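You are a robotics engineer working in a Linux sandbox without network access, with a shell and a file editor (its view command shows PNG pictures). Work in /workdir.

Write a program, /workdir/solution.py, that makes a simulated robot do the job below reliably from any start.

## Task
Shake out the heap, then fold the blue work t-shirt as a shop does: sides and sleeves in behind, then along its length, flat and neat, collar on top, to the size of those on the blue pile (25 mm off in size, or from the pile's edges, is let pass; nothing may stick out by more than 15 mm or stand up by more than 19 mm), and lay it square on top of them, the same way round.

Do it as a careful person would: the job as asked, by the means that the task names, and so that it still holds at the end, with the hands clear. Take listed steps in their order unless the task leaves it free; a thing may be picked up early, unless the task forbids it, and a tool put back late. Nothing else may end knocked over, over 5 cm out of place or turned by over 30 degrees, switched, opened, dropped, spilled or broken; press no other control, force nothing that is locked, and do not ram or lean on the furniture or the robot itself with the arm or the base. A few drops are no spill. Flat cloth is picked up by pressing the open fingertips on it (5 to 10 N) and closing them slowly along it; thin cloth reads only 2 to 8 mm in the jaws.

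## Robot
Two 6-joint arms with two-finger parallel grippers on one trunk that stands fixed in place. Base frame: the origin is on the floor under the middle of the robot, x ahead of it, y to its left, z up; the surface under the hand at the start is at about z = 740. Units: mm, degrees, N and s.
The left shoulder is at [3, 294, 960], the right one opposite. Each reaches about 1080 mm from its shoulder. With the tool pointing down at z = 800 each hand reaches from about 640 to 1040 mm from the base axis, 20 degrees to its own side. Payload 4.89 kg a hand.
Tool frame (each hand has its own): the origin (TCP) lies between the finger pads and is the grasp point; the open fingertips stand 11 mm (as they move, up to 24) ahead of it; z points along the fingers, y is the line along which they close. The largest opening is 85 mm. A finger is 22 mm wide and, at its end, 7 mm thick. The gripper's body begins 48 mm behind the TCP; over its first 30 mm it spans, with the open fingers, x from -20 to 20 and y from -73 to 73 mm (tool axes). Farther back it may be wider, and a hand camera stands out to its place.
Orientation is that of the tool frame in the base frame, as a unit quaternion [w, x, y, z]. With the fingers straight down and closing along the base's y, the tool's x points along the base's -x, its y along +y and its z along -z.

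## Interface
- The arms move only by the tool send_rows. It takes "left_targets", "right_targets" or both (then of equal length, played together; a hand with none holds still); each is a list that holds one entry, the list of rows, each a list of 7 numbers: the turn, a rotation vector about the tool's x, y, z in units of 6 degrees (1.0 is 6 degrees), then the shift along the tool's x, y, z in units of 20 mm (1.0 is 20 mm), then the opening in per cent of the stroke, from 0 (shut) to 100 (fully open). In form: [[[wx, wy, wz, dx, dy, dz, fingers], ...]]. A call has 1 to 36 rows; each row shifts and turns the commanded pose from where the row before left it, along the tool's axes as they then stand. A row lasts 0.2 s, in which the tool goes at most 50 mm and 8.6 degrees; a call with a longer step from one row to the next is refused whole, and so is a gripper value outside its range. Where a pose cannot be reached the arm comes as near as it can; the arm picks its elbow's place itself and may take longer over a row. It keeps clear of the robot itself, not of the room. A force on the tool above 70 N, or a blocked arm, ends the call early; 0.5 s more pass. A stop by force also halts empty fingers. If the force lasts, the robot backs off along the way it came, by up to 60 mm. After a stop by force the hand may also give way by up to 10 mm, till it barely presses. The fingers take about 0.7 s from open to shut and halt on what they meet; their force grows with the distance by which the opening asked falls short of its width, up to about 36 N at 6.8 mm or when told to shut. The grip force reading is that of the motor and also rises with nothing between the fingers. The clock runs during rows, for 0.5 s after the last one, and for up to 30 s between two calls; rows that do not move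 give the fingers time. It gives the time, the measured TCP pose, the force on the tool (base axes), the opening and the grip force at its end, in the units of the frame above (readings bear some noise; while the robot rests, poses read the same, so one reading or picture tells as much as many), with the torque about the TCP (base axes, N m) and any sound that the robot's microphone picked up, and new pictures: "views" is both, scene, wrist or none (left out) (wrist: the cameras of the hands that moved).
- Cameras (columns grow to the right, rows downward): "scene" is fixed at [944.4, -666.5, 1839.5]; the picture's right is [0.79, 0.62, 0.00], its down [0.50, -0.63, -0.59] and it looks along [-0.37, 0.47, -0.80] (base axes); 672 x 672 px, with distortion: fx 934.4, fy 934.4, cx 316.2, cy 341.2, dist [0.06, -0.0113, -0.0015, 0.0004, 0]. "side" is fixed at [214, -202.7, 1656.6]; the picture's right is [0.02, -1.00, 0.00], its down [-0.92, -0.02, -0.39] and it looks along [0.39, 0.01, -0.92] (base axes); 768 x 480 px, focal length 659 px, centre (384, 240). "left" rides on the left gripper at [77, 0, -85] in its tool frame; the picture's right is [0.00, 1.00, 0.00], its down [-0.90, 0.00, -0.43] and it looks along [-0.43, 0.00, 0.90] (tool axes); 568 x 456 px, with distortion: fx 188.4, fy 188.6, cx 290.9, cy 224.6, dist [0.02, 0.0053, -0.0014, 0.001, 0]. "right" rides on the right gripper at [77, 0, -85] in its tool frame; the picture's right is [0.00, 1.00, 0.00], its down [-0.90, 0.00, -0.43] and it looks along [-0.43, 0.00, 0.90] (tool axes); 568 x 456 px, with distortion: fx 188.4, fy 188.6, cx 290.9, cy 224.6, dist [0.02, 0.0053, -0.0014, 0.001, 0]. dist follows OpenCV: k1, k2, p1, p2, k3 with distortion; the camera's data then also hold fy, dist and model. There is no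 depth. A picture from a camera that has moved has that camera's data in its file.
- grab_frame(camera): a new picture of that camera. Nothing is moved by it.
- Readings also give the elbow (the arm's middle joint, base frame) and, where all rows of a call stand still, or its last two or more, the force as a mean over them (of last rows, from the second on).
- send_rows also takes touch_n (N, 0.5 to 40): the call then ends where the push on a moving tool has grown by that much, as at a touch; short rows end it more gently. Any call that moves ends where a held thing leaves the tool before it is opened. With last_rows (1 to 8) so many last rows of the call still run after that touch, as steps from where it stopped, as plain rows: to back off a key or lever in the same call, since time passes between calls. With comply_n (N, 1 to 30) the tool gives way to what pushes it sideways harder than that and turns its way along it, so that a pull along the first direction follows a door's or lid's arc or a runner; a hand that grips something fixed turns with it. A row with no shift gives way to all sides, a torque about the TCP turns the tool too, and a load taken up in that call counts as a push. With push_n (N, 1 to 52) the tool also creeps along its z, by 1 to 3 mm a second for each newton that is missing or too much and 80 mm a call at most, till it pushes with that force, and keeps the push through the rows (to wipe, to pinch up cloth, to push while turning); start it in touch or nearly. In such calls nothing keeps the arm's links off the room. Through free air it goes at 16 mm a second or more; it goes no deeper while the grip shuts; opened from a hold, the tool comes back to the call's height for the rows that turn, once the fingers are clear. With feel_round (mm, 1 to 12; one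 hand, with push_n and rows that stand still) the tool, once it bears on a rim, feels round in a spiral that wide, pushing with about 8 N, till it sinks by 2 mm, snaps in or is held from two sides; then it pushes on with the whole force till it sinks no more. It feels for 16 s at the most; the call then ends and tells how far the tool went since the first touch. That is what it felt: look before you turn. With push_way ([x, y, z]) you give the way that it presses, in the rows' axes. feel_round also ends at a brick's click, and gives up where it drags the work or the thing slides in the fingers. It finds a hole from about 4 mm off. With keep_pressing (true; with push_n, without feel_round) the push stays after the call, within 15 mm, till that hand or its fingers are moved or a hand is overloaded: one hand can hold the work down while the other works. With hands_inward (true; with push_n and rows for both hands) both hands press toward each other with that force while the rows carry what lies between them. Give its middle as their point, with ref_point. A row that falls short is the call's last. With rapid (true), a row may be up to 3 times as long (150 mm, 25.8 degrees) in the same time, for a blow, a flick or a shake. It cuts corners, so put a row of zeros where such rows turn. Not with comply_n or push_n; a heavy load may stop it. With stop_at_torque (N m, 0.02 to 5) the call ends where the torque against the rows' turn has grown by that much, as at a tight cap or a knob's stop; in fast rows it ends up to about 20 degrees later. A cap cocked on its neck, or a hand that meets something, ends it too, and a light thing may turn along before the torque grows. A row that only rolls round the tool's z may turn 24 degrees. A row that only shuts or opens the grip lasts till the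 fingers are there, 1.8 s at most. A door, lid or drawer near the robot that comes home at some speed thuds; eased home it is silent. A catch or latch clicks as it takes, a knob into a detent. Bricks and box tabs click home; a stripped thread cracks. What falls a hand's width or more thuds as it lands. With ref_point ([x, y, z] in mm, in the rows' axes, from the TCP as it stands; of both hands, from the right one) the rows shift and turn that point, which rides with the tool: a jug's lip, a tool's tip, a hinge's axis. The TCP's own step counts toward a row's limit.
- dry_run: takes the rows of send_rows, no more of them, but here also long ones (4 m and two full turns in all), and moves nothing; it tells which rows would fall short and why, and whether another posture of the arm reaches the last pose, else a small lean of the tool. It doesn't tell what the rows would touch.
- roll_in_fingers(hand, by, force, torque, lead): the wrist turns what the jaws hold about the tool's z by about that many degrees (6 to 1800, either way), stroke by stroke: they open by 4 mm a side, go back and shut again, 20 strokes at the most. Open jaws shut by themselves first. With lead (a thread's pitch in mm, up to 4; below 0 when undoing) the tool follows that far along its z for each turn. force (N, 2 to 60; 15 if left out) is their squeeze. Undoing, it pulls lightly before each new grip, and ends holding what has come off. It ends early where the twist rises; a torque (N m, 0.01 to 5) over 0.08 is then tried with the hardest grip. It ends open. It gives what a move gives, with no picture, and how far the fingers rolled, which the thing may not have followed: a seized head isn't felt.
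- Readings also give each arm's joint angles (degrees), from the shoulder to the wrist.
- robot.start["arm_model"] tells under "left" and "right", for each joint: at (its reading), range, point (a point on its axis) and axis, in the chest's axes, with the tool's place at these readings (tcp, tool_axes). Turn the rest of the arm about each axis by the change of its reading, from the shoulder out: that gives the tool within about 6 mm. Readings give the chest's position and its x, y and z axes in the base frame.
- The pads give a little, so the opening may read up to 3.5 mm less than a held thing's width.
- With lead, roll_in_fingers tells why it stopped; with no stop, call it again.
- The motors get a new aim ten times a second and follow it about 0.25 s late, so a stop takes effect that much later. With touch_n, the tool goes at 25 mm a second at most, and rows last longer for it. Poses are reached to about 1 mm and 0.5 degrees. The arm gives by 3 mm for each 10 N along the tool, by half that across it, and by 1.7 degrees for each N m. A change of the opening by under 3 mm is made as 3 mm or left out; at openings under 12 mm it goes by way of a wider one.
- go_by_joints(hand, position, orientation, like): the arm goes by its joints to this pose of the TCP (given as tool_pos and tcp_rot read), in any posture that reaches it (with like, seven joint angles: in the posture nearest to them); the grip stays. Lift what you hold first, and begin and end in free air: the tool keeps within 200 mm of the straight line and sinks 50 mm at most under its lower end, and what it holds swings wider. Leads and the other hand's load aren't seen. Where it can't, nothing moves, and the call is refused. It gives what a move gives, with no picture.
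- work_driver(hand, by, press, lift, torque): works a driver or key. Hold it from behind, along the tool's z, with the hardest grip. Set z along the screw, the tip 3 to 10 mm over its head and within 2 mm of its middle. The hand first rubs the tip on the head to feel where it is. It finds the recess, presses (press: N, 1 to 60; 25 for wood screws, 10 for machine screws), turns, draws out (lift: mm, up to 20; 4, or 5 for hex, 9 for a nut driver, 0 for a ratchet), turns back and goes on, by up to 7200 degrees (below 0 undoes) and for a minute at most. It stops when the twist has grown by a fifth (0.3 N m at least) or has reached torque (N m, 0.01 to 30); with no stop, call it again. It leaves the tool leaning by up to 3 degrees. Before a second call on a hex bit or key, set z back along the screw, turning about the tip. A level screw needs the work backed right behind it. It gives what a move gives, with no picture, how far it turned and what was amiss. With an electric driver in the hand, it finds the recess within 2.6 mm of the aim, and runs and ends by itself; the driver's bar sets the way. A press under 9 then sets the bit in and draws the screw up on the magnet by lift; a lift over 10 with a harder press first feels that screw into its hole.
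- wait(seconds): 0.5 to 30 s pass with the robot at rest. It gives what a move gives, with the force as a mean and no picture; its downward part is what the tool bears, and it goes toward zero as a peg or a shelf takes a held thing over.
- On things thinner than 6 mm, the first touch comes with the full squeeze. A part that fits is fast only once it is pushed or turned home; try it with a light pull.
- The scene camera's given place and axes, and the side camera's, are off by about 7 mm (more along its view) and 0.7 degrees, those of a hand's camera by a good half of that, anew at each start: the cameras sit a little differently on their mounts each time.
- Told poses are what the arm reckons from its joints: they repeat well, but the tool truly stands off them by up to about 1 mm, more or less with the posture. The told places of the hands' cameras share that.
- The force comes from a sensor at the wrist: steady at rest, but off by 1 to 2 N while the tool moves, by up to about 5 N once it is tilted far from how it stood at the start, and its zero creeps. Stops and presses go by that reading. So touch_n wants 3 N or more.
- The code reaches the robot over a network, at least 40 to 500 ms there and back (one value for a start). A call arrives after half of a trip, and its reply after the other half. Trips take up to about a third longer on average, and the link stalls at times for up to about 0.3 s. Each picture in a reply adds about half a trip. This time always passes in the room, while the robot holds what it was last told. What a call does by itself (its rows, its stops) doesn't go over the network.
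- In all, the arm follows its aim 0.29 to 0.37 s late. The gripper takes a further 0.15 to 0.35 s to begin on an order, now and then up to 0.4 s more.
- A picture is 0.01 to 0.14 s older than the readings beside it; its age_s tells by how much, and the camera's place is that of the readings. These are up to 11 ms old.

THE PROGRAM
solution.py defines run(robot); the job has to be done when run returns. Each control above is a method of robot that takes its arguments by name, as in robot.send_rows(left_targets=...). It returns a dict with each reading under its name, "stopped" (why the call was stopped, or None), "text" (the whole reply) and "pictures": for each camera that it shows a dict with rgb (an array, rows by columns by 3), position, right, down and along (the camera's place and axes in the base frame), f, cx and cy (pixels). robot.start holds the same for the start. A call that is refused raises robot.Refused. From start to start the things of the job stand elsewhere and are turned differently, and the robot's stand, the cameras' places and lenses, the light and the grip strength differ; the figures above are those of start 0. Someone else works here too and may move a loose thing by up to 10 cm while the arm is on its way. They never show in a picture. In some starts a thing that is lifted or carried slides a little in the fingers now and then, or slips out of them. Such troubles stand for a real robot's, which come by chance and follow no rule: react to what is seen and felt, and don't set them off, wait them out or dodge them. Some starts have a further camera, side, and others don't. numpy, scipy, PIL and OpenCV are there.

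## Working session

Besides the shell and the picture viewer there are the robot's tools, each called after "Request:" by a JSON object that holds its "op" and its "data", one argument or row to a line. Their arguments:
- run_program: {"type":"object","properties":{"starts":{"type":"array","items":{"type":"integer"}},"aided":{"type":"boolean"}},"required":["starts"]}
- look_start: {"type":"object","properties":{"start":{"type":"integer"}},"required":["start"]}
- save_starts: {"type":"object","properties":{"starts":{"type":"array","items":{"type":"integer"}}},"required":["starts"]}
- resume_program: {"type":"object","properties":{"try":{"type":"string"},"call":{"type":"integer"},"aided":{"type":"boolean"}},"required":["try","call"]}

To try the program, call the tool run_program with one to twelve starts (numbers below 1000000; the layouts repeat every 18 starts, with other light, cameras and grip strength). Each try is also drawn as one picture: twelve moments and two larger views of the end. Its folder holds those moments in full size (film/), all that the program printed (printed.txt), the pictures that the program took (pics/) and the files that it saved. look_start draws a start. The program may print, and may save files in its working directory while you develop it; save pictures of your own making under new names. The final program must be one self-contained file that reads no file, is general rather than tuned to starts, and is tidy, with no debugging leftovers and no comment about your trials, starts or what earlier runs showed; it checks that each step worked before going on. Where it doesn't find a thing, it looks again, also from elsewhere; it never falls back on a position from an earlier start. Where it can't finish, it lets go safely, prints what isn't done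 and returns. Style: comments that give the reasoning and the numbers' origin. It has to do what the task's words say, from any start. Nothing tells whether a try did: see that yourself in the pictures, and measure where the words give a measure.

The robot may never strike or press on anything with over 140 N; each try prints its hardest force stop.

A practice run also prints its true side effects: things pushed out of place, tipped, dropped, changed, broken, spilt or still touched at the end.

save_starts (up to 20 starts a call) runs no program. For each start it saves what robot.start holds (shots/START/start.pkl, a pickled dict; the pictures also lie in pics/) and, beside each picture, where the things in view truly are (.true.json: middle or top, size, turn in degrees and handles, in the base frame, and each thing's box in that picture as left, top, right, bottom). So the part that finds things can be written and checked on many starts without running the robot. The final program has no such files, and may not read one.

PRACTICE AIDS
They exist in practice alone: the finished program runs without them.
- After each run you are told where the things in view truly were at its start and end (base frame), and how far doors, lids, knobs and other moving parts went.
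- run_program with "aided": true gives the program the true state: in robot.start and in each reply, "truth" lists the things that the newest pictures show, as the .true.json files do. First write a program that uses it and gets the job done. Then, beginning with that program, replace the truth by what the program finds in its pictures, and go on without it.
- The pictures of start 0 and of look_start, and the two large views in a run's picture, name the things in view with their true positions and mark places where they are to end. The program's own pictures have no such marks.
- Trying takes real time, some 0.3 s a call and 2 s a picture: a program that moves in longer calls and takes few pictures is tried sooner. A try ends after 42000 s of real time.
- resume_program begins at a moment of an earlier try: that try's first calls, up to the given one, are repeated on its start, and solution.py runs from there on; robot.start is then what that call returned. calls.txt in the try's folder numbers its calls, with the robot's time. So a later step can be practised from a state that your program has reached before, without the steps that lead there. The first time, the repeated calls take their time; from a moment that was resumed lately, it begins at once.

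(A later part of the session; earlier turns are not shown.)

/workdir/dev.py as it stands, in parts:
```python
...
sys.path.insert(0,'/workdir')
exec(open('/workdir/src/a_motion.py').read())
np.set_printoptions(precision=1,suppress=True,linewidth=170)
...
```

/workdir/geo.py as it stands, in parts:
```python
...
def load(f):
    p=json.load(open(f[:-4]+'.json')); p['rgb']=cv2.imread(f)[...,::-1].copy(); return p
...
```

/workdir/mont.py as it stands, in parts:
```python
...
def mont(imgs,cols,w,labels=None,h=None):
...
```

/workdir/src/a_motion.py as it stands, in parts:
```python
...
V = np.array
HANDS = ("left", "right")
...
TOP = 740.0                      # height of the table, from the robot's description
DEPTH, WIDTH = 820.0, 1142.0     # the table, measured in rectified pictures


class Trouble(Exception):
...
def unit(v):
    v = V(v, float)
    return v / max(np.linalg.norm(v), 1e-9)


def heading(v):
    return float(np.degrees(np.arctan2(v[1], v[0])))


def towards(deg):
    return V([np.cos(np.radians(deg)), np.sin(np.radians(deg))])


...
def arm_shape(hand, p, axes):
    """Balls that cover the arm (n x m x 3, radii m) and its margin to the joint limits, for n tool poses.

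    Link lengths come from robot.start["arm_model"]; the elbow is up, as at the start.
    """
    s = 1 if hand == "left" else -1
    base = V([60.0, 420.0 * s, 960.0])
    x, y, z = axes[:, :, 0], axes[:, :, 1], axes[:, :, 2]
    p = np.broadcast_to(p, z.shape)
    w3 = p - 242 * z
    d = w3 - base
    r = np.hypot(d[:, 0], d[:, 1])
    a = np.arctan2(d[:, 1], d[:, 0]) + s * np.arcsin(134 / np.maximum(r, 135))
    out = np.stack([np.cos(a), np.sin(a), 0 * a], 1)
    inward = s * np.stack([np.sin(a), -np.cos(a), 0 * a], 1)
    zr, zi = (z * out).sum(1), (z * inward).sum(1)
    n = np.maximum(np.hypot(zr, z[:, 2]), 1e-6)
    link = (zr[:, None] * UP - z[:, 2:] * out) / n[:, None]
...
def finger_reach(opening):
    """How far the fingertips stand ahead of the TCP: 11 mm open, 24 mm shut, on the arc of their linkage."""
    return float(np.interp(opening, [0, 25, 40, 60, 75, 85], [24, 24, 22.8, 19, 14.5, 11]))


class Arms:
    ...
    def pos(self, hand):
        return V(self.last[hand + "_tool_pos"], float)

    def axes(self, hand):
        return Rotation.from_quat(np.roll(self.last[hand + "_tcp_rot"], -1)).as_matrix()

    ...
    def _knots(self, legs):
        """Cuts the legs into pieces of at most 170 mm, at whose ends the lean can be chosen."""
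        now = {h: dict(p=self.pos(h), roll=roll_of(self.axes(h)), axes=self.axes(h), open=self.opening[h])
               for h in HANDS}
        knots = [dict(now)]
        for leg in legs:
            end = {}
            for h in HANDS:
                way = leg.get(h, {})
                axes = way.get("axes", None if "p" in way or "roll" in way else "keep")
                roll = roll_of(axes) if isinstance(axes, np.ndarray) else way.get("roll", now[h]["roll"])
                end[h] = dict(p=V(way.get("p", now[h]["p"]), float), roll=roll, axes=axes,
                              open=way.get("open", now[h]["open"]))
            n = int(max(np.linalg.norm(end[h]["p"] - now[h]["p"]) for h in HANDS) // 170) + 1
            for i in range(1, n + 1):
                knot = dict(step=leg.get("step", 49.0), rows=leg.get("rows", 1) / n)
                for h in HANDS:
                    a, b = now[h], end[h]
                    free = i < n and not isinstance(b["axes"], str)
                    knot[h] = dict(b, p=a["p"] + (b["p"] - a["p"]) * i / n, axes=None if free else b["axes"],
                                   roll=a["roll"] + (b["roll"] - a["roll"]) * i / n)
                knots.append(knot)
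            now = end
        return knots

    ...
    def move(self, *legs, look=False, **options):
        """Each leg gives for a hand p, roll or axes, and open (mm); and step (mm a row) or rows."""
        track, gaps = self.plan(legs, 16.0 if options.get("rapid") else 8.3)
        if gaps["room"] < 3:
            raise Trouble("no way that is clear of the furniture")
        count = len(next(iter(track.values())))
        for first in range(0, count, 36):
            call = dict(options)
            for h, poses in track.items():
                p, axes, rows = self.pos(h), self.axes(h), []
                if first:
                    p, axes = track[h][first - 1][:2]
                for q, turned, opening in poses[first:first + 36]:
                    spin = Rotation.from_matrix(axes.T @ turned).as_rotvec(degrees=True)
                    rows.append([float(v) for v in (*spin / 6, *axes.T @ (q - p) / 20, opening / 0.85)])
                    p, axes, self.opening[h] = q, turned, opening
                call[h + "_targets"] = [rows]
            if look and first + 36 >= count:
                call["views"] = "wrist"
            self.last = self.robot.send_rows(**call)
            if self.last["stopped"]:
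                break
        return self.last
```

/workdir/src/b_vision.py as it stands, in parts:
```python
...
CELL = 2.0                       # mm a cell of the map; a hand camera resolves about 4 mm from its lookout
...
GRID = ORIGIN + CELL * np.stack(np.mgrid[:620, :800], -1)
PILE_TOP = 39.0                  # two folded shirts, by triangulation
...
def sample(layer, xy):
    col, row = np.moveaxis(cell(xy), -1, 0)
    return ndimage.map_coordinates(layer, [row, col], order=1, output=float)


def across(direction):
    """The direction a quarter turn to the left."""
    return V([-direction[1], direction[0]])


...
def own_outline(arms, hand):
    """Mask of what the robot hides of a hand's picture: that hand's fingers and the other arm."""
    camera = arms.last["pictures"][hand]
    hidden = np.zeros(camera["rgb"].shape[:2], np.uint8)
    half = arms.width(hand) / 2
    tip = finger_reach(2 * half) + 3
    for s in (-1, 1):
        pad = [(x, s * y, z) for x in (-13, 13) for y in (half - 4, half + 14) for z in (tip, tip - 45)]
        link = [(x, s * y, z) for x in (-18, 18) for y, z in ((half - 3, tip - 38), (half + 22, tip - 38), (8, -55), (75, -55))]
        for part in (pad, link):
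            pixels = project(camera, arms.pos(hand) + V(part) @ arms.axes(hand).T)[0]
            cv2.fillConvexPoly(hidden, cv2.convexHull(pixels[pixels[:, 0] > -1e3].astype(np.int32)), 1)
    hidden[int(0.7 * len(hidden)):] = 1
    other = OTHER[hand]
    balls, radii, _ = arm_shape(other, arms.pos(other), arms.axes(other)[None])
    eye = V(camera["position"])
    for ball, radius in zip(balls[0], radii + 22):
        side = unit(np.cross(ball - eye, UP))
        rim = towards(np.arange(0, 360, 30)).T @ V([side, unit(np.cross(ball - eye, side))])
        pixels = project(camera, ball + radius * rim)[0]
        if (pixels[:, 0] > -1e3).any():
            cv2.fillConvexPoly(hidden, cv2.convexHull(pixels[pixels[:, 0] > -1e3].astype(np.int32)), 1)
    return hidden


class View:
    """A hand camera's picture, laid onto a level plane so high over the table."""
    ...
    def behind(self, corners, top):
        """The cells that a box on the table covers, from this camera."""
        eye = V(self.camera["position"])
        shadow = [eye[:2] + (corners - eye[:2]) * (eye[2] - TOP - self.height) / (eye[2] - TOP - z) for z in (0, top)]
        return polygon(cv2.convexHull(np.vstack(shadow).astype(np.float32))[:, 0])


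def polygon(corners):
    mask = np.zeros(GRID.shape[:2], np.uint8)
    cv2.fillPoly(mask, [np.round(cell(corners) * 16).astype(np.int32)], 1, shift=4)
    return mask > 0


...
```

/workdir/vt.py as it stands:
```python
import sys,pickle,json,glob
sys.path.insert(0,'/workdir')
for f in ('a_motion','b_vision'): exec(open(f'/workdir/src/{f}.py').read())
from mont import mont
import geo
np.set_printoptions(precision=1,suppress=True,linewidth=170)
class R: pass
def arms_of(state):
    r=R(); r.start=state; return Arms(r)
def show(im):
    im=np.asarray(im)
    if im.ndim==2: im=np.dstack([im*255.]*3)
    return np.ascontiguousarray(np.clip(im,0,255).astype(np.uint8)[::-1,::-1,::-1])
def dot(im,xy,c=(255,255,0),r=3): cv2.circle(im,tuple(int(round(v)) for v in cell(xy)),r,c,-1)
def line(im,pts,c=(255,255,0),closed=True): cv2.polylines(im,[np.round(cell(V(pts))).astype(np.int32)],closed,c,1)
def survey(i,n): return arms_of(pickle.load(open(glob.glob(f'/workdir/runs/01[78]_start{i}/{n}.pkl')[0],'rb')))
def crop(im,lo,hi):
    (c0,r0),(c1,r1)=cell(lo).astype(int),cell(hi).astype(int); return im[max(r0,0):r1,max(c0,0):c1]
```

```bash
cd /workdir && cat runs/008_start3/printed.txt | cut -c1-220 | head -90; echo; cat runs/008_start4/printed.txt | cut -c1-220 | grep truth; cat solution.py; cat geo.py mont.py
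```

```text
start 19:42:26
-- rows 16 {'room': 69, 'limits': 174, 'arms': 298} cpu 0.04 maxlean {'left': 0, 'right': 0}
   real 26.6 clock 3.9  
   left is [458.8 -43.3 765.7] err [ 0.1 -0.9  2.2] F [0.1, 0.1, 6.3] w 38.4 0.7
   right is [ 644.8 -400.  1139.9] err [-0.2  0.  -0.1] F [0.2, 0.2, 0.0] w 38.1 0.1
   truth [[440, 61, 742], [570, 59, 742], [444, -54, 746], [490, 117, 741]] neck [687.0, 3.0, 746.0] open 0.13 top 860.0
-- rows 5 {'room': 72, 'limits': 174, 'arms': 301} cpu 0.01 maxlean {'left': 0}
   real 69.7 clock 7.1  
   left is [458.8 -42.  767. ] err [0.1 0.4 0.8] F [2.0, 0.1, 7.2] w 4.5 37.2
   truth [[440, 61, 742], [570, 58, 741], [456, -42, 749], [490, 117, 741]] neck [686.0, 1.0, 746.0] open 0.13 top 859.0
-- rows 40 {'room': 69, 'limits': 112, 'arms': 248} cpu 0.08 maxlean {'left': 72, 'right': 0}
   real 151.0 clock 16.4  
   left is [ 467.6  438.9 1068.6] err [ 2.6 -1.1 -1.4] F [-0.2, 0.5, -1.2] w 4.0 37.3
   right is [ 644.4  -19.8 1039.1] err [-0.6  0.2 -0.9] F [0.3, -0.6, 0.0] w 38.1 0.1
   truth [[698, 44, 742], [694, 166, 767], [469, 435, 1051], [816, 59, 761]] neck [514.0, 232.0, 782.0] open 0.26 top 1065.0
-- rows 10 {'room': 71, 'limits': 210, 'arms': 339} cpu 0.01 maxlean {'right': 0}
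   real 35.9 clock 19.2  
   right is [689.8  60.9 769. ] err [0.9 1.4 5.5] F [-0.5, -0.4, 10.7] w 38.4 2.0
   truth [[696, 45, 741], [694, 166, 767], [468, 435, 1051], [816, 59, 761]] neck [514.0, 233.0, 782.0] open 0.26 top 1065.0
-- rows 5 {'room': 72, 'limits': 210, 'arms': 345} cpu 0.01 maxlean {'right': 0}
   real 123.7 clock 26.6  
   right is [691.1  59.5 769.5] err [ 2.2 -0.   3.3] F [1.2, -0.1, 17.7] w 3.2 15.1
   truth [[692, 53, 740], [699, 161, 765], [468, 435, 1051], [820, 59, 760]] neck [519.0, 223.0, 786.0] open 0.26 top 1065.0
-- rows 18 {'room': 66, 'limits': 124, 'arms': 339} cpu 0.06 maxlean {'left': 12, 'right': 0}
   real 61.0 clock 31.6  
   left is [ 646.3  366.3 1299.9] err [ 1.3 -3.7 -0.1] F [-0.9, -8.4, -1.5] w 4.5 36.4
   right is [ 644.8 -318.9 1292.7] err [-0.2  1.1 -7.3] F [0.8, 9.4, -1.0] w 2.9 37.4
   truth [[652, -385, 1109], [672, -124, 1128], [648, 362, 1282], [643, -61, 769]] neck [688.0, 258.0, 962.0] open 0.12 top 1299.0
-- rows 6 {'room': 40, 'limits': 129, 'arms': 444} cpu 0.01 maxlean {'left': 12, 'right': 1}
   real 14.5 clock 32.8 stopped in row 3 (left hand): the force on the tool changed by as much as was asked; the commanded pose now lies on the row's line, as far along as the tool got 
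   left is [ 646.4  368.7 1300.9] err [  1.4 -31.3   0.9] F [-0.8, -9.1, -1.2] w 4.8 36.7
   right is [ 644.7 -322.6 1294. ] err [-0.3 27.4 -6. ] F [0.9, 9.5, -0.6] w 2.9 36.5
   truth [[656, -384, 1110], [672, -128, 1133], [648, 365, 1283], [647, -71, 776]] neck [689.0, 253.0, 965.0] open 0.12 top 1301.0
   truth [[659, -383, 1109], [673, -125, 1132], [648, 365, 1283], [643, -63, 775]] neck [689.0, 256.0, 965.0] open 0.12 top 1301.0
-- rows 38 {'room': 9, 'limits': 44, 'arms': 398} cpu 0.08 maxlean {'left': 36, 'right': 24}
   real 99.4 clock 42.7  
   left is [384.8 508.1 810. ] err [-0.2  8.1  0. ] F [0.0, -0.2, 0.3] w 4.0 36.8
   right is [ 644.3  -23.2 1184.9] err [-0.7 -3.2 -5.1] F [0.1, -0.3, -0.2] w 38.1 0.1
   truth [[305, -35, 663], [461, 139, 758], [384, 507, 791], [816, 27, 747]] neck [716.0, 396.0, 742.0] open 0.61 top 808.0
   truth [[305, -35, 664], [461, 139, 758], [385, 507, 791], [816, 27, 747]] neck [716.0, 396.0, 742.0] open 0.61 top 808.0
-- rows 13 {'room': 71, 'limits': 91, 'arms': 379} cpu 0.01 maxlean {'right': 0}
   real 31.9 clock 46.2  
   right is [802.   37.3 765.7] err [ 0.5 -0.4  2.2] F [-0.5, -0.8, 4.3] w 38.4 0.7
   truth [[305, -35, 664], [461, 139, 758], [384, 507, 791], [817, 27, 741]] neck [716.0, 396.0, 742.0] open 0.61 top 808.0
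-- rows 5 {'room': 72, 'limits': 105, 'arms': 382} cpu 0.01 maxlean {'right': 0}
   real 29.8 clock 48.8  
   right is [802.2  37.6 767.2] err [ 0.7 -0.1  1. ] F [0.4, 1.0, 6.1] w 2.4 23.4
   truth [[305, -44, 673], [463, 138, 757], [384, 507, 791], [803, 40, 741]] neck [719.0, 389.0, 742.0] open 0.61 top 808.0
-- rows 18 {'room': 66, 'limits': 44, 'arms': 380} cpu 0.05 maxlean {'left': 12, 'right': 12}
   real 50.3 clock 53.4  
   left is [ 645.6  371.2 1380. ] err [0.6 1.2 0. ] F [-0.5, -0.6, -1.4] w 4.0 37.2
   right is [ 642.6 -269.2 1378. ] err [-2.4  0.8 -2. ] F [0.8, 1.3, -1.0] w 2.4 23.2
   truth [[653, -135, 815], [640, 321, 868], [648, 367, 1361], [650, -270, 1353]] neck [706.0, 49.0, 1222.0] open 0.15 top 1379.0
-- rows 6 {'room': 33, 'limits': 77, 'arms': 445} cpu 0.01 maxlean {'left': 12, 'right': 12}
   real 21.3 clock 55.5 stopped in row 5 (left hand): the force on the tool changed by as much as was asked; the commanded pose now lies on the row's line, as far along as the tool got 
   left is [ 645.3  397.5 1379. ] err [  0.3 -22.5  -1. ] F [-0.4, -3.0, -1.5] w 4.0 36.8
   right is [ 643.8 -296.6 1378.9] err [-1.2 23.4 -1.1] F [0.4, 3.5, -1.2] w 2.4 23.7
   truth [[652, -138, 840], [666, 319, 883], [649, 395, 1360], [651, -297, 1353]] neck [704.0, 48.0, 1266.0] open 0.13 top 1378.0
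   truth [[654, -136, 844], [663, 318, 886], [649, 395, 1360], [651, -297, 1354]] neck [711.0, 48.0, 1269.0] open 0.14 top 1378.0
-- rows 28 {'room': 14, 'limits': 41, 'arms': 392} cpu 0.05 maxlean {'left': 72, 'right': 60}
   real 65.0 clock 62.0  
   left is [396.6 483.6 771. ] err [1.6 3.6 1. ] F [0.9, -2.8, 2.7] w 4.0 36.6
   right is [ 394.2 -208.2  810.6] err [-0.8 -0.1  0.6] F [0.7, 2.5, -0.1] w 2.4 23.4
   truth [[888, -94, 743], [878, 378, 745], [396, 482, 752], [396, -209, 784]] neck [509.0, 133.0, 746.0] open 0.73 top 796.0
   truth [[888, -94, 743], [878, 378, 745], [396, 482, 752], [396, -209, 785]] neck [509.0, 133.0, 746.0] open 0.73 top 796.0
-- rows 15 {'room': 79, 'limits': 42, 'arms': 356} cpu 0.03 maxlean {'left': 1, 'right': 0}
   real 22.0 clock 66.7  
   left is [ 565.8  351.4 1239.5] err [ 0.8  1.4 -0.5] F [-0.3, 0.5, -0.7] w 50.4 0.1
   right is [ 563.9 -150.1 1239.8] err [-1.1 -0.1 -0.2] F [-0.1, -0.1, -0.3] w 49.6 0.1
   truth [[891, -96, 743], [868, 376, 745], [405, 467, 753], [399, -216, 757]] neck [510.0, 121.0, 746.0] open 0.74 top 775.0
   truth [[891, -96, 743], [868, 376, 745], [405, 467, 753], [399, -216, 757]] neck [510.0, 121.0, 746.0] open 0.74 top 775.0
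end 19:55:57

   truth [[421, -80, 742], [550, -64, 742], [441, -193, 743], [463, -18, 741]] neck [674.0, -103.0, 745.0] open 0.13 top 874.0
   truth [[421, -80, 742], [550, -65, 741], [455, -182, 746], [463, -18, 741]] neck [673.0, -105.0, 746.0] open 0.13 top 872.0
   truth [[696, 6, 742], [668, 104, 767], [426, 382, 1046], [772, -19, 765]] neck [490.0, 205.0, 765.0] open 0.23 top 1064.0
   truth [[691, 0, 741], [671, 104, 760], [426, 382, 1047], [769, -21, 765]] neck [491.0, 203.0, 768.0] open 0.23 top 1064.0
   truth [[694, -4, 741], [675, 97, 758], [425, 382, 1047], [747, -30, 763]] neck [494.0, 189.0, 775.0] open 0.24 top 1064.0
   truth [[587, -194, 753], [588, 203, 821], [608, 306, 1279], [611, -392, 1203]] neck [563.0, -79.0, 1247.0] open 0.16 top 1296.0
   truth [[593, -199, 752], [589, 207, 818], [607, 306, 1279], [608, -391, 1204]] neck [561.0, -80.0, 1248.0] open 0.17 top 1296.0
   truth [[598, -198, 752], [585, 202, 818], [607, 305, 1279], [608, -392, 1205]] neck [561.0, -80.0, 1247.0] open 0.17 top 1296.0
   truth [[571, -62, 742], [764, 320, 742], [337, 468, 792], [267, 397, 735]] neck [347.0, 463.0, 700.0] open 0.55 top 807.0
   truth [[571, -62, 742], [764, 320, 742], [337, 468, 792], [267, 397, 735]] neck [347.0, 463.0, 700.0] open 0.55 top 807.0
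   truth [[571, -62, 742], [764, 320, 742], [337, 468, 792], [267, 397, 735]] neck [347.0, 463.0, 700.0] open 0.55 top 807.0
   truth [[571, -62, 742], [764, 320, 742], [337, 468, 792], [267, 397, 735]] neck [347.0, 463.0, 700.0] open 0.55 top 807.0
   truth [[608, 94, 743], [623, 389, 860], [602, 315, 1358], [537, 331, 748]] neck [549.0, 360.0, 1024.0] open 0.13 top 1373.0
   truth [[650, 137, 743], [588, 433, 865], [606, 369, 1358], [550, 326, 745]] neck [553.0, 396.0, 1025.0] open 0.13 top 1374.0
   truth [[650, 137, 743], [587, 429, 865], [606, 369, 1359], [551, 326, 745]] neck [547.0, 388.0, 1026.0] open 0.13 top 1375.0
   truth [[723, 205, 743], [822, 521, 657], [352, 424, 750], [699, 423, 746]] neck [689.0, 403.0, 752.0] open 0.27 top 814.0
   truth [[723, 205, 743], [821, 521, 657], [352, 424, 750], [699, 423, 746]] neck [689.0, 403.0, 752.0] open 0.27 top 814.0
   truth [[723, 205, 743], [823, 518, 654], [358, 415, 749], [699, 423, 746]] neck [690.0, 403.0, 753.0] open 0.27 top 814.0
   truth [[723, 205, 743], [823, 518, 654], [358, 415, 749], [699, 423, 746]] neck [690.0, 403.0, 753.0] open 0.27 top 814.0
import sys,pickle; sys.path.insert(0,'/workdir')
from dev import *
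exec(open('/workdir/src/b_vision.py').read())
def views(A,z=0): return [View(A.last['pictures'][h],own_outline(A,h),z) for h in HANDS if h in A.last['pictures']]
def run(robot):
    A=Dev(robot); print('start',time.strftime('%T'))
    def save(n):
        if not A.fake: pickle.dump(A.last,open(n+'.pkl','wb'))
    A.corner=V([160,find_table(views(A))[1]]); X0,YL=A.corner
    L=lambda x,y,z,l=10: dict(p=at((x,y),z),axes=posture(0,l,0),open=50)
    go(A,dict(left=L(400,YL-300,520),right=L(400,YL-800,520)),look=True); save('a')
    if not A.fake: A.corner=find_table(views(A))
    X0,YL=A.corner; print(A.corner)
    go(A,dict(left=L(X0+240,YL-250,550),right=L(X0+240,YL-830,550)),look=True); save('b')
    if not A.fake: print(find_table(views(A)))
    c=A.shirt()['centre']
    go(A,dict(left=L(c[0]-80,c[1]-20,330,0),right=L(X0+240,YL-930,500)),look=True); save('c')
    print('end',time.strftime('%T'))
import numpy as np,cv2,pickle,json
def project(p,P):
    P=np.asarray(P,float)-np.asarray(p['position'])
    z=P@np.asarray(p['along']); zz=np.maximum(z,1e-3)
    x=P@np.asarray(p['right'])/zz; y=P@np.asarray(p['down'])/zz
    d=p.get('dist')
    r2=x*x+y*y
    if d is not None:
        k1,k2,p1,p2,k3=d; r2c=np.minimum(r2,6)
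        s=1+k1*r2c+k2*r2c**2+k3*r2c**3
        x,y=x*s+2*p1*x*y+p2*(r2c+2*x*x),y*s+p1*(r2c+2*y*y)+2*p2*x*y
    u=p['f']*x+p['cx']; v=p.get('fy',p['f'])*y+p['cy']
    bad=(z<=1)|(r2>6)
    return np.where(bad,-1e4,u),np.where(bad,-1e4,v)
def ortho(p,z=740,x0=0,x1=1300,y0=-900,y1=800,s=2):
    xs=np.arange(x1,x0,-s); ys=np.arange(y1,y0,-s)
    X,Y=np.meshgrid(xs,ys,indexing='ij')
    u,v=project(p,np.stack([X,Y,np.full_like(X,z)],-1))
    return cv2.remap(p['rgb'],u.astype('f4'),v.astype('f4'),cv2.INTER_LINEAR)
def grid(im,x0=0,x1=1300,y0=-900,y1=800,s=2,step=100):
    im=np.ascontiguousarray(im)
    for x in range(int(np.ceil(x0/step))*step,x1+1,step):
        r=int((x1-x)/s); cv2.putText(im,str(x),(0,r),0,0.4,(255,255,0),1)
        for y in range(int(np.ceil(y0/step))*step,y1+1,step):
            cv2.circle(im,(int((y1-y)/s),r),1,(255,255,0),-1)
    for y in range(int(np.ceil(y0/step))*step,y1+1,step):
        cv2.putText(im,str(y),(int((y1-y)/s)-10,10),0,0.35,(255,255,0),1)
    return im
def load(f):
    p=json.load(open(f[:-4]+'.json')); p['rgb']=cv2.imread(f)[...,::-1].copy(); return p
def ray(p,u,v):
    K=np.array([[p['f'],0,p['cx']],[0,p.get('fy',p['f']),p['cy']],[0,0,1.]])
    x,y=cv2.undistortPoints(np.array([[[u,v]]],float),K,np.array(p.get('dist',[0]*5),float))[0,0]
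    d=np.array(p['along'])+x*np.array(p['right'])+y*np.array(p['down']); return np.array(p['position']),d/np.linalg.norm(d)
def tri(obs):
    A=np.zeros((3,3));b=np.zeros(3)
    for p,u,v in obs:
        o,d=ray(p,u,v); M=np.eye(3)-np.outer(d,d); A+=M;b+=M@o
    return np.linalg.solve(A,b)
import sys,cv2,numpy as np
def mont(imgs,cols,w,labels=None,h=None):
    out=[]
    if h is None: h=max(int(i.shape[0]*w/i.shape[1]) for i in imgs)
    for k,i in enumerate(imgs):
        s=min(w/i.shape[1],h/i.shape[0])
        r=cv2.resize(i,(int(i.shape[1]*s),int(i.shape[0]*s)),interpolation=cv2.INTER_AREA)
        c=np.zeros((h,w,3),np.uint8); c[:r.shape[0],:r.shape[1]]=r
        if labels: cv2.putText(c,str(labels[k]),(4,16),0,0.5,(0,255,255),1)
        out.append(c)
    while len(out)%cols: out.append(np.zeros_like(out[0]))
    return np.vstack([np.hstack(out[i:i+cols]) for i in range(0,len(out),cols)])
if __name__=='__main__':
    o,cols,w=sys.argv[1],int(sys.argv[2]),int(sys.argv[3])
    fs=sys.argv[4:]
    cv2.imwrite(o,mont([cv2.imread(f) for f in fs],cols,w,['/'.join(f.split('/')[-3:])[-32:] for f in fs]))
```

```bash
cd /workdir && cat > v/t1.py <<'EOF'
from vt import *
for i in range(18):
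    out=[]
    for n in 'abc':
        A=survey(i,n); tr=A.last['truth']
        out.append([(o['name'][:12],np.round(o['centre'] if 'centre' in o else o.get('top',[0]))[:2].astype(int).tolist()) for o in tr if 'shirt' in o['name']])
    print(i,out[0],out[2])
print(json.dumps(survey(3,'b').last['truth'])[:3000])
EOF
PYTHONPATH=. python3 v/t1.py; tail -5 runs/016_start3/printed.txt; ls runs/016_start3
```

```text
   right is [ 480.1 -400.2 1138.3] err [ 0.1 -0.2 -1.7] F [0.0, -0.4, 0.0] w 44.8 0.0
   truth [[643, -246, 788], [614, -474, 784], [629, -410, 790], [650, -310, 797]] neck [711.0, -390.0, 781.0] open 0.33 top 818.0
   truth [[643, -246, 788], [614, -474, 784], [629, -410, 790], [650, -310, 797]] neck [711.0, -390.0, 781.0] open 0.33 top 818.0
   truth [[643, -246, 788], [614, -474, 784], [629, -410, 790], [650, -310, 797]] neck [711.0, -390.0, 781.0] open 0.33 top 818.0
end 23:35:20
calls.txt
film
film.png
pics
printed.txt
solution.pyTraceback (most recent call last):
  File "/workdir/v/t1.py", line 1, in <module>
    from vt import *
  File "/workdir/vt.py", line 3, in <module>
    for f in ('a_motion','b_vision'): exec(open(f'/workdir/src/{f}.py').read())
                                      ~~~~^^^^^^^^^^^^^^^^^^^^^^^^^^^^^^^^^^^^^
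  File "<string>", line 2, in <module>
ModuleNotFoundError: No module named 'cv2'
```

```bash
cd /workdir && python v/t1.py
```

```text
0 [('blue work t-', [522, -169])] [('blue work t-', [522, -169]), ('folded blue ', [537, -450]), ('folded blue ', [541, -464])]
1 [('blue work t-', [704, 53])] [('blue work t-', [704, 53])]
2 [('blue work t-', [492, 78])] [('blue work t-', [492, 78])]
3 [('blue work t-', [557, 41])] [('blue work t-', [557, 41])]
4 [('blue work t-', [540, -84])] [('blue work t-', [540, -84]), ('folded blue ', [496, -375]), ('folded blue ', [502, -384])]
5 [('blue work t-', [532, -194])] [('blue work t-', [532, -194]), ('folded blue ', [530, -496]), ('folded blue ', [536, -502])]
6 [('blue work t-', [679, 20])] [('blue work t-', [679, 20]), ('folded blue ', [629, -303]), ('folded blue ', [633, -317])]
7 [('blue work t-', [612, -193])] [('blue work t-', [612, -193])]
8 [('blue work t-', [689, 22])] [('blue work t-', [689, 22])]
9 [('blue work t-', [551, -104])] [('blue work t-', [551, -104]), ('folded blue ', [523, -349]), ('folded blue ', [528, -354])]
10 [('blue work t-', [624, 47])] [('blue work t-', [624, 47])]
11 [('blue work t-', [454, -151])] [('blue work t-', [454, -151]), ('folded blue ', [439, -493])]
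12 [('blue work t-', [471, -233])] [('blue work t-', [471, -233]), ('folded blue ', [446, -572])]
13 [('blue work t-', [669, 26])] [('blue work t-', [669, 26]), ('folded blue ', [577, -324])]
14 [('blue work t-', [515, 39])] [('blue work t-', [515, 39]), ('folded blue ', [468, -309])]
15 [('blue work t-', [564, -80])] [('blue work t-', [564, -80]), ('folded blue ', [516, -371]), ('folded blue ', [519, -383])]
16 [('blue work t-', [489, -77])] [('blue work t-', [489, -77])]
17 [('blue work t-', [664, 1])] [('blue work t-', [664, 1]), ('folded blue ', [627, -258]), ('folded blue ', [630, -268])]
[{"name": "blue work t-shirt", "centre": [557.0, 41.0, 780.0], "corners": [[633.0, -64.0, 755.0], [617.0, 131.0, 741.0], [455.0, 131.0, 754.0], [444.0, -55.0, 750.0]], "top_z": 877.0, "own_corners": [[440.0, 61.0, 742.0], [570.0, 59.0, 742.0], [445.0, -54.0, 741.0], [490.0, 117.0, 741.0]], "lies_open": 0.13, "neck": [687.0, 3.0, 745.0]}]
```

```bash
cd /workdir && python - <<'EOF'
from vt import *
for i in (0,4,17):
    print(json.dumps([o for o in survey(i,'c').last['truth'] if 'work t-shirt'!=o['name'][-12:] or 'fold' in o['name']]))
import collections
names=collections.Counter()
P={}
for f in glob.glob('shots/*/pics/*.true.json')+glob.glob('runs/*/pics/*.true.json'):
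    d=json.load(open(f))
    for o in d['things']: names[o['name']]+=1
print(names)
EOF
ls shots shots/0/pics
```

```text
[{"name": "folded blue work t-shirt", "centre": [537.0, -450.0, 769.0], "size": [286.0, 372.0, 20.0], "yaw": -95.0, "tilt": 0, "foot_top_z": [760.0, 779.0]}, {"name": "folded blue work t-shirt", "centre": [541.0, -464.0, 749.0], "size": [286.0, 372.0, 20.0], "yaw": -98.0, "tilt": 0, "foot_top_z": [736.0, 762.0]}]
[{"name": "folded blue work t-shirt", "centre": [496.0, -375.0, 769.0], "size": [286.0, 372.0, 20.0], "yaw": -90.0, "tilt": 0, "foot_top_z": [760.0, 779.0]}, {"name": "folded blue work t-shirt", "centre": [502.0, -384.0, 749.0], "size": [286.0, 372.0, 20.0], "yaw": -93.0, "tilt": 0, "foot_top_z": [736.0, 762.0]}]
[{"name": "folded blue work t-shirt", "centre": [627.0, -258.0, 769.0], "size": [286.0, 372.0, 20.0], "yaw": -99.0, "tilt": 0, "foot_top_z": [760.0, 779.0]}, {"name": "folded blue work t-shirt", "centre": [630.0, -268.0, 749.0], "size": [286.0, 372.0, 20.0], "yaw": -102.0, "tilt": 0, "foot_top_z": [736.0, 762.0]}]
Counter({'folded blue work t-shirt': 144, 'blue work t-shirt': 72})
shots:
0
1
10
11
12
13
14
15
16
17
2
3
4
5
6
7
8
9

shots/0/pics:
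000_left.json
000_left.png
000_left.true.json
000_right.json
000_right.png
000_right.true.json
000_scene.json
000_scene.png
000_scene.true.json
000_side.json
000_side.png
000_side.true.json
```

```bash
cd /workdir && python - <<'EOF'
import re
s=open('src/a_motion.py').read()
s=s.replace('''DEPTH, WIDTH = 820.0, 1142.0     # the table, measured in rectified pictures
''','''DEPTH, WIDTH = 820.0, 1142.0     # the table, measured in rectified pictures
TIP = 24.0                       # shut fingertips ahead of the TCP; all hand positions below mean this point
''')
s=s.replace("    p = np.broadcast_to(p, z.shape)\n","    p = p - TIP * z\n")
s=s.replace('''        return V(self.last[hand + "_tool_pos"], float)
''','''        return self.last[hand + "_tool_pos"] + TIP * self.axes(hand)[:, 2]
''')
s=s.replace('leg.get("step", 49.0)','leg.get("step", 46.0)')
s=s.replace('''                    rows.append([float(v) for v in (*spin / 6, *axes.T @ (q - p) / 20, opening / 0.85)])
''','''                    shift = axes.T @ (q - p - TIP * (turned - axes)[:, 2])
                    rows.append([float(v) for v in (*spin / 6, *shift / 20, opening / 0.85)])
''')
open('src/a_motion.py','w').write(s)
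s=open('src/b_vision.py').read()
s=s.replace("tip = finger_reach(2 * half) + 3","tip = finger_reach(2 * half) + 3 - TIP")
s=s.replace("(8, -55), (75, -55)","(8, -79), (75, -79)")
open('src/b_vision.py','w').write(s)
EOF
cat > src/c_find.py <<'EOF'


# ---------------------------------------------------------------- finding the pile and the shirt

# Sizes of the work shirt, measured on it lying flat and on the pile. Places along it count from the collar's tips.
LENGTH, HEM = 660.0, 475.0
FOLDED = (372.0, 286.0)


class Rect:
    """A rectangle on the table; its axis points to the collar."""

    def __init__(self, centre, axis, length, width):
        self.centre, self.axis, self.length, self.width = V(centre, float), unit(axis), length, width

    def point(self, along, aside=0.0):
        return self.centre + np.multiply.outer(along, self.axis) + np.multiply.outer(aside, across(self.axis))

    def corners(self, margin=0.0):
        return self.point(V([1, 1, -1, -1]) * (self.length / 2 + margin), V([1, -1, -1, 1]) * (self.width / 2 + margin))

    def local(self, points):
        return (points - self.centre) @ V([self.axis, across(self.axis)]).T


def disc(radius):
    return cv2.getStructuringElement(cv2.MORPH_ELLIPSE, (2 * int(radius / CELL) + 1,) * 2)


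def morph(mask, operation, radius):
    return cv2.morphologyEx(mask.astype(np.uint8), operation, disc(radius)) > 0


class Cloth:
    """The blue cloth in some views, within a region and leaving out what a box on the table covers."""

    def __init__(self, views, region, box=None):
        seen = V([view.seen & region & (box is None or ~view.behind(box.corners(14), PILE_TOP)) for view in views])
        blue = V([view.blue for view in views])
        self.seen = seen.any(0)
        mean = (blue * seen).sum(0) / np.maximum(seen.sum(0), 1)
        # What stands up hides table behind it, elsewhere for each camera: cloth is only where all agree.
        agreed = self.seen & ((blue > 0.5) | ~seen).all(0)
        self.all = morph(ndimage.binary_fill_holes(morph(agreed, cv2.MORPH_CLOSE, 4)), cv2.MORPH_OPEN, 5)
        labels, count = ndimage.label(self.all)
        self.mask = labels == 1 + np.bincount(labels.ravel(), minlength=2)[1:].argmax()
        self.points = GRID[self.mask]
        self.area = len(self.points) * CELL ** 2
        inner = morph(self.all, cv2.MORPH_ERODE, 12)
        self.ink = inner & self.seen & (mean < 0.5)
        # For edges the cameras are averaged, which halves their errors.
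        self.cover = np.where(self.seen, np.maximum(mean, inner), np.nan)

    def edge(self, starts, direction, reach):
        """How far from each start the cloth ends, along a direction; NaN where no end is seen."""
        values = sample(self.cover, np.atleast_2d(starts)[:, None] + np.arange(reach)[:, None] * direction)
        first = (values > 0.5).argmin(1)
        return np.where((first > 0) & (values[np.arange(len(first)), first] <= 0.5), first - 0.5, np.nan)

    def print_centre(self, region):
        """The middle of the chest print, or None if under a third of its 5000 square mm of ink shows."""
        ink = GRID[self.ink & region]
        return ink.mean(0) if len(ink) * CELL ** 2 > 1700 else None

    def fit(self, rect):
        """Moves a rectangle's four sides onto the cloth's edges; stray points, where other cloth touches, count little."""
        for _ in range(2):
            found = []
            for side, out in enumerate((rect.axis, across(rect.axis), -rect.axis, -across(rect.axis))):
                half, span = (rect.length / 2, rect.width)[::1] if side % 2 == 0 else (rect.width / 2, rect.length)
                places = np.linspace(-0.4, 0.4, 17) * span
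                gaps = self.edge(rect.centre + (half - 35) * out + places[:, None] * across(out), out, 75) - 35
                found += [(side, place, gap) for place, gap in zip(places, gaps) if np.isfinite(gap)]
            if len(found) < 20:
                return None
            side, place, gap = V(found).T
            x = optimize.least_squares(lambda x: np.append(x[side.astype(int)] - x[4] * place - gap, x[:4] / 10),
                                       np.zeros(5), loss="cauchy", f_scale=3).x
            rect = Rect(rect.point((x[0] - x[2]) / 2, (x[1] - x[3]) / 2), rect.axis + x[4] * across(rect.axis),
                        rect.length + x[0] + x[2], rect.width + x[1] + x[3])
        return rect

    def facing(self, rect, sign):
        """The rectangle turned so that the print lies on the given side of its middle; None without a print."""
        centre = self.print_centre(polygon(rect.corners()))
        if centre is None:
            return None
        return Rect(rect.centre, rect.axis * sign * np.sign(rect.local(centre)[0]), rect.length, rect.width)

    def tip(self, score):
        """The end of the cloth where a score of its points is highest, and the way out of the cloth there."""
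        end = self.points[score > score.max() - 3].mean(0)
        end = self.points[np.linalg.norm(self.points - end, axis=1).argmin()]
        return end, unit(end - self.points[np.linalg.norm(self.points - end, axis=1) < 55].mean(0))


def find_pile(cloth, last=None):
    """The pile is the printed blue rectangle with bare table round it."""
    coarse = 4
    layer = cv2.resize(cloth.all.astype(np.float32), None, fx=1 / coarse, fy=1 / coarse, interpolation=cv2.INTER_AREA)
    places = GRID[coarse // 2::coarse, coarse // 2::coarse]
    offsets = CELL * coarse * np.stack(np.mgrid[-36:37, -36:37], -1)
    # Somebody may shift it by 100 mm, but no farther.
    far = 0 if last is None else np.linalg.norm(places - last.centre, axis=2) > 130
    best = (0.6, None)
    for angle in range(0, 180, 5):
        beyond = (abs(Rect((0, 0), towards(angle), *FOLDED).local(offsets)) - V(FOLDED) / 2).max(2)
        inside, ring = beyond < -5, (beyond > 12) & (beyond < 40)
        score = cv2.filter2D(layer, -1, inside / inside.sum() - ring / ring.sum(), borderType=cv2.BORDER_CONSTANT) - far
        if score.max() > best[0]:
            best = score.max(), Rect(places.reshape(-1, 2)[score.argmax()], towards(angle), *FOLDED)
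    rect = best[1] and cloth.fit(best[1])
    return rect and cloth.facing(rect, -1)


def find_lobe(cloth):
    """The end of what sticks out farthest from the cloth's bulk: a sleeve or a corner."""
    depth = ndimage.distance_transform_edt(cloth.mask) * CELL
    bulk = ndimage.distance_transform_edt(depth < 0.6 * depth.max()) * CELL
    return cloth.tip(bulk[cloth.mask])


def find_hem(cloth):
    """The hem's left and right corner, if it lies open and away from the robot: a square end of the shirt's width."""
    best = (0.86, None)
    points = cloth.points[::3]
    for angle in range(-60, 61, 2):
        along, aside = points @ towards(angle), points @ across(towards(angle))
        band = along > along.max() - 130
        width = np.ptp(aside[band])
        filled = 3 * band.sum() * CELL ** 2 / (130 * max(width, 1))
        if HEM - 55 < width < HEM + 40 and filled > best[0]:
            best = filled, angle
    if best[1] is None:
        return None
    ends = [cloth.tip(cloth.points @ towards(best[1] + turn))[0] for turn in (40, -40)]
    return ends if HEM - 65 < np.linalg.norm(ends[0] - ends[1]) < HEM + 30 else None


def find_flat(cloth, hem):
    """The body's rectangle, if the shirt lies flat from the hem to both shoulders."""
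    middle = np.mean(hem, 0)
    axis = across(unit(hem[0] - hem[1]))
    body = cloth.fit(Rect(middle + axis * 160, axis, 320, HEM))
    if body is None:
        return None
    body = Rect(body.point((LENGTH - body.length) / 2), body.axis, LENGTH, body.width)
    # 130 mm from the middle the shoulders' edge is 35 mm short of the collar's tips.
    shoulders = sample(cloth.mask | ~cloth.seen, body.point(LENGTH / 2 - 65, V([-130, 130])))
    return body if shoulders.min() > 0.5 and abs(body.width - HEM) < 25 else None


def find_strip(cloth):
    """The shirt with its sides folded in: a full rectangle of its whole length, print up."""
    centre, size, angle = cv2.minAreaRect(cloth.points.astype(np.float32))
    rect = Rect(centre, towards(angle + 90 * (size[1] > size[0])), max(size), min(size))
    if abs(rect.length - LENGTH) > 35 or rect.width > FOLDED[1] + 40 or cloth.area < 0.8 * rect.length * rect.width:
        return None
    rect = cloth.fit(rect)
    return rect and cloth.facing(rect, 1)
EOF
sed -i "s/for f in ('a_motion','b_vision')/for f in ('a_motion','b_vision','c_find')/" vt.py
cat > v/t2.py <<'EOF'
from vt import *
import time
TAB={0:(274,338),1:(372,543),2:(188,550),3:(324,496),4:(268,443),5:(274,345),6:(373,540),7:(276,347),8:(320,545),9:(274,442),10:(326,493),11:(222,391),12:(228,295),13:(322,502),14:(222,491),15:(274,436),16:(230,390),17:(373,545)}
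PIL={0:(537,-450,-95),1:(619,-309,-92),2:(409,-303,-94),3:(555,-354,-89),4:(496,-375,-90),5:(530,-496,-88),6:(629,-303,-95),7:(541,-549,-102),8:(590,-349,-77),9:(523,-349,-87),10:(578,-330,-80),11:(439,-493,-89),12:(446,-572,-87),13:(577,-324,-83),14:(468,-309,-96),15:(516,-371,-98),16:(465,-510,-86),17:(627,-258,-99)}
def table(c): return polygon(V(c)+V([[-30,0],[DEPTH,0],[DEPTH,-WIDTH],[-30,-WIDTH]]))
if __name__=='__main__':
  ims=[]
  for i in range(18):
    A=survey(i,'b'); t=time.time()
    hid={h:own_outline(A,h) for h in HANDS}
    reg=table(TAB[i])
    top=Cloth([View(A.last['pictures']['right'],hid['right'],PILE_TOP)],reg)
    p=find_pile(top)
    vs=[View(A.last['pictures'][h],hid[h],3) for h in HANDS]
    c=Cloth(vs,reg,p); tip,out=find_lobe(c); t=time.time()-t
    tr=A.last['truth'][0]
    print(i,'pile err',p.centre-PIL[i][:2],round(heading(p.axis)-PIL[i][2]-90,1),round(p.length),round(p.width),'ink',(top.ink&polygon(p.corners())).sum()*4,p.local(top.print_centre(polygon(p.corners()))),'lobe err',tip-tr['own_corners'][2][:2],'area',c.area,'hem',find_hem(c),'strip',find_strip(c),round(t,2))
    im=np.ascontiguousarray(vs[0].rgb*0.5+vs[1].rgb*.5)*1.3
    im[c.mask^morph(c.mask,cv2.MORPH_ERODE,2)]=(255,0,0); line(im,p.corners()); dot(im,tip,(0,255,0),2); line(im,[tip,tip+out*40],(0,255,0)); dot(im,tr['own_corners'][2][:2],(255,0,255),2)
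    X0,YL=TAB[i]; ims.append(show(crop(im,(X0-20,YL-1100),(X0+600,YL-250))))
  cv2.imwrite('v/a.png',mont(ims,4,425,list(range(18))))
EOF
python v/t2.py
```

```text
0 pile err [-17.   -5.1] -2.0 336 269 ink 12512 [-72.1   1.9] lobe err [246.  34.] area 31176.0 hem None strip None 0.26
1 pile err [-9.3  3.1] -1.3 336 268 ink 11492 [-72.5   1.7] lobe err [196. 138.] area 31868.0 hem None strip None 0.24
2 pile err [-7.2 -2.9] -1.4 341 271 ink 12296 [-74.6   1.5] lobe err [-9. 17.] area 37620.0 hem None strip None 0.22
3 pile err [-7.  -3.3] -1.0 338 269 ink 11628 [-74.1   1.8] lobe err [-9. 14.] area 38404.0 hem None strip None 0.22
4 pile err [-12.3  -2.2] -1.3 337 270 ink 11596 [-73.7   1.4] lobe err [204. 124.] area 29868.0 hem None strip None 0.22
5 pile err [-14.1  -3.5] -0.8 336 267 ink 11972 [-72.6   1.6] lobe err [-10.   8.] area 36280.0 hem None strip None 0.22
6 pile err [-17.4  -4.7] -2.3 341 271 ink 12764 [-73.5   1.8] lobe err [-12.  16.] area 38556.0 hem None strip None 0.21
7 pile err [-9.8 -7.5] -1.6 341 271 ink 11948 [-73.6   1.5] lobe err [-6. 15.] area 39232.0 hem None strip None 0.22
8 pile err [-10.8  -8.7] -0.7 343 273 ink 12116 [-74.    1.3] lobe err [-9. 22.] area 33236.0 hem None strip None 0.22
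9 pile err [-18.   -2.8] -1.6 337 266 ink 11840 [-72.9   3. ] lobe err [-7. 14.] area 36252.0 hem None strip None 0.22
10 pile err [-2.5 -6.3] -0.9 339 270 ink 11972 [-73.6   1.3] lobe err [-4. 16.] area 38616.0 hem None strip None 0.22
11 pile err [-16.2  -2.3] -1.0 337 269 ink 12416 [-72.8   1.6] lobe err [-18.  11.] area 36408.0 hem None strip None 0.22
12 pile err [-5.3 -8.9] -2.0 338 269 ink 11436 [-74.7   1.5] lobe err [-14.   9.] area 37772.0 hem None strip None 0.22
13 pile err [-17.9  -1.2] -1.5 340 271 ink 12120 [-73.6   1.5] lobe err [-9.  9.] area 36928.0 hem None strip None 0.22
14 pile err [-12.9  -4.3] -1.6 337 269 ink 11692 [-73.1   1.9] lobe err [-14.  12.] area 38672.0 hem None strip None 0.22
15 pile err [-13.8  -2.4] -1.5 340 270 ink 13248 [-73.8   1.5] lobe err [-3. 18.] area 37428.0 hem None strip None 0.22
16 pile err [-9.   3.1] -0.9 340 271 ink 11800 [-73.7   0.8] lobe err [-3. 13.] area 35620.0 hem None strip None 0.22
17 pile err [-7.  -0.4] -1.9 335 266 ink 12028 [-72.5   1.8] lobe err [257.  37.] area 36248.0 hem None strip None 0.22
```

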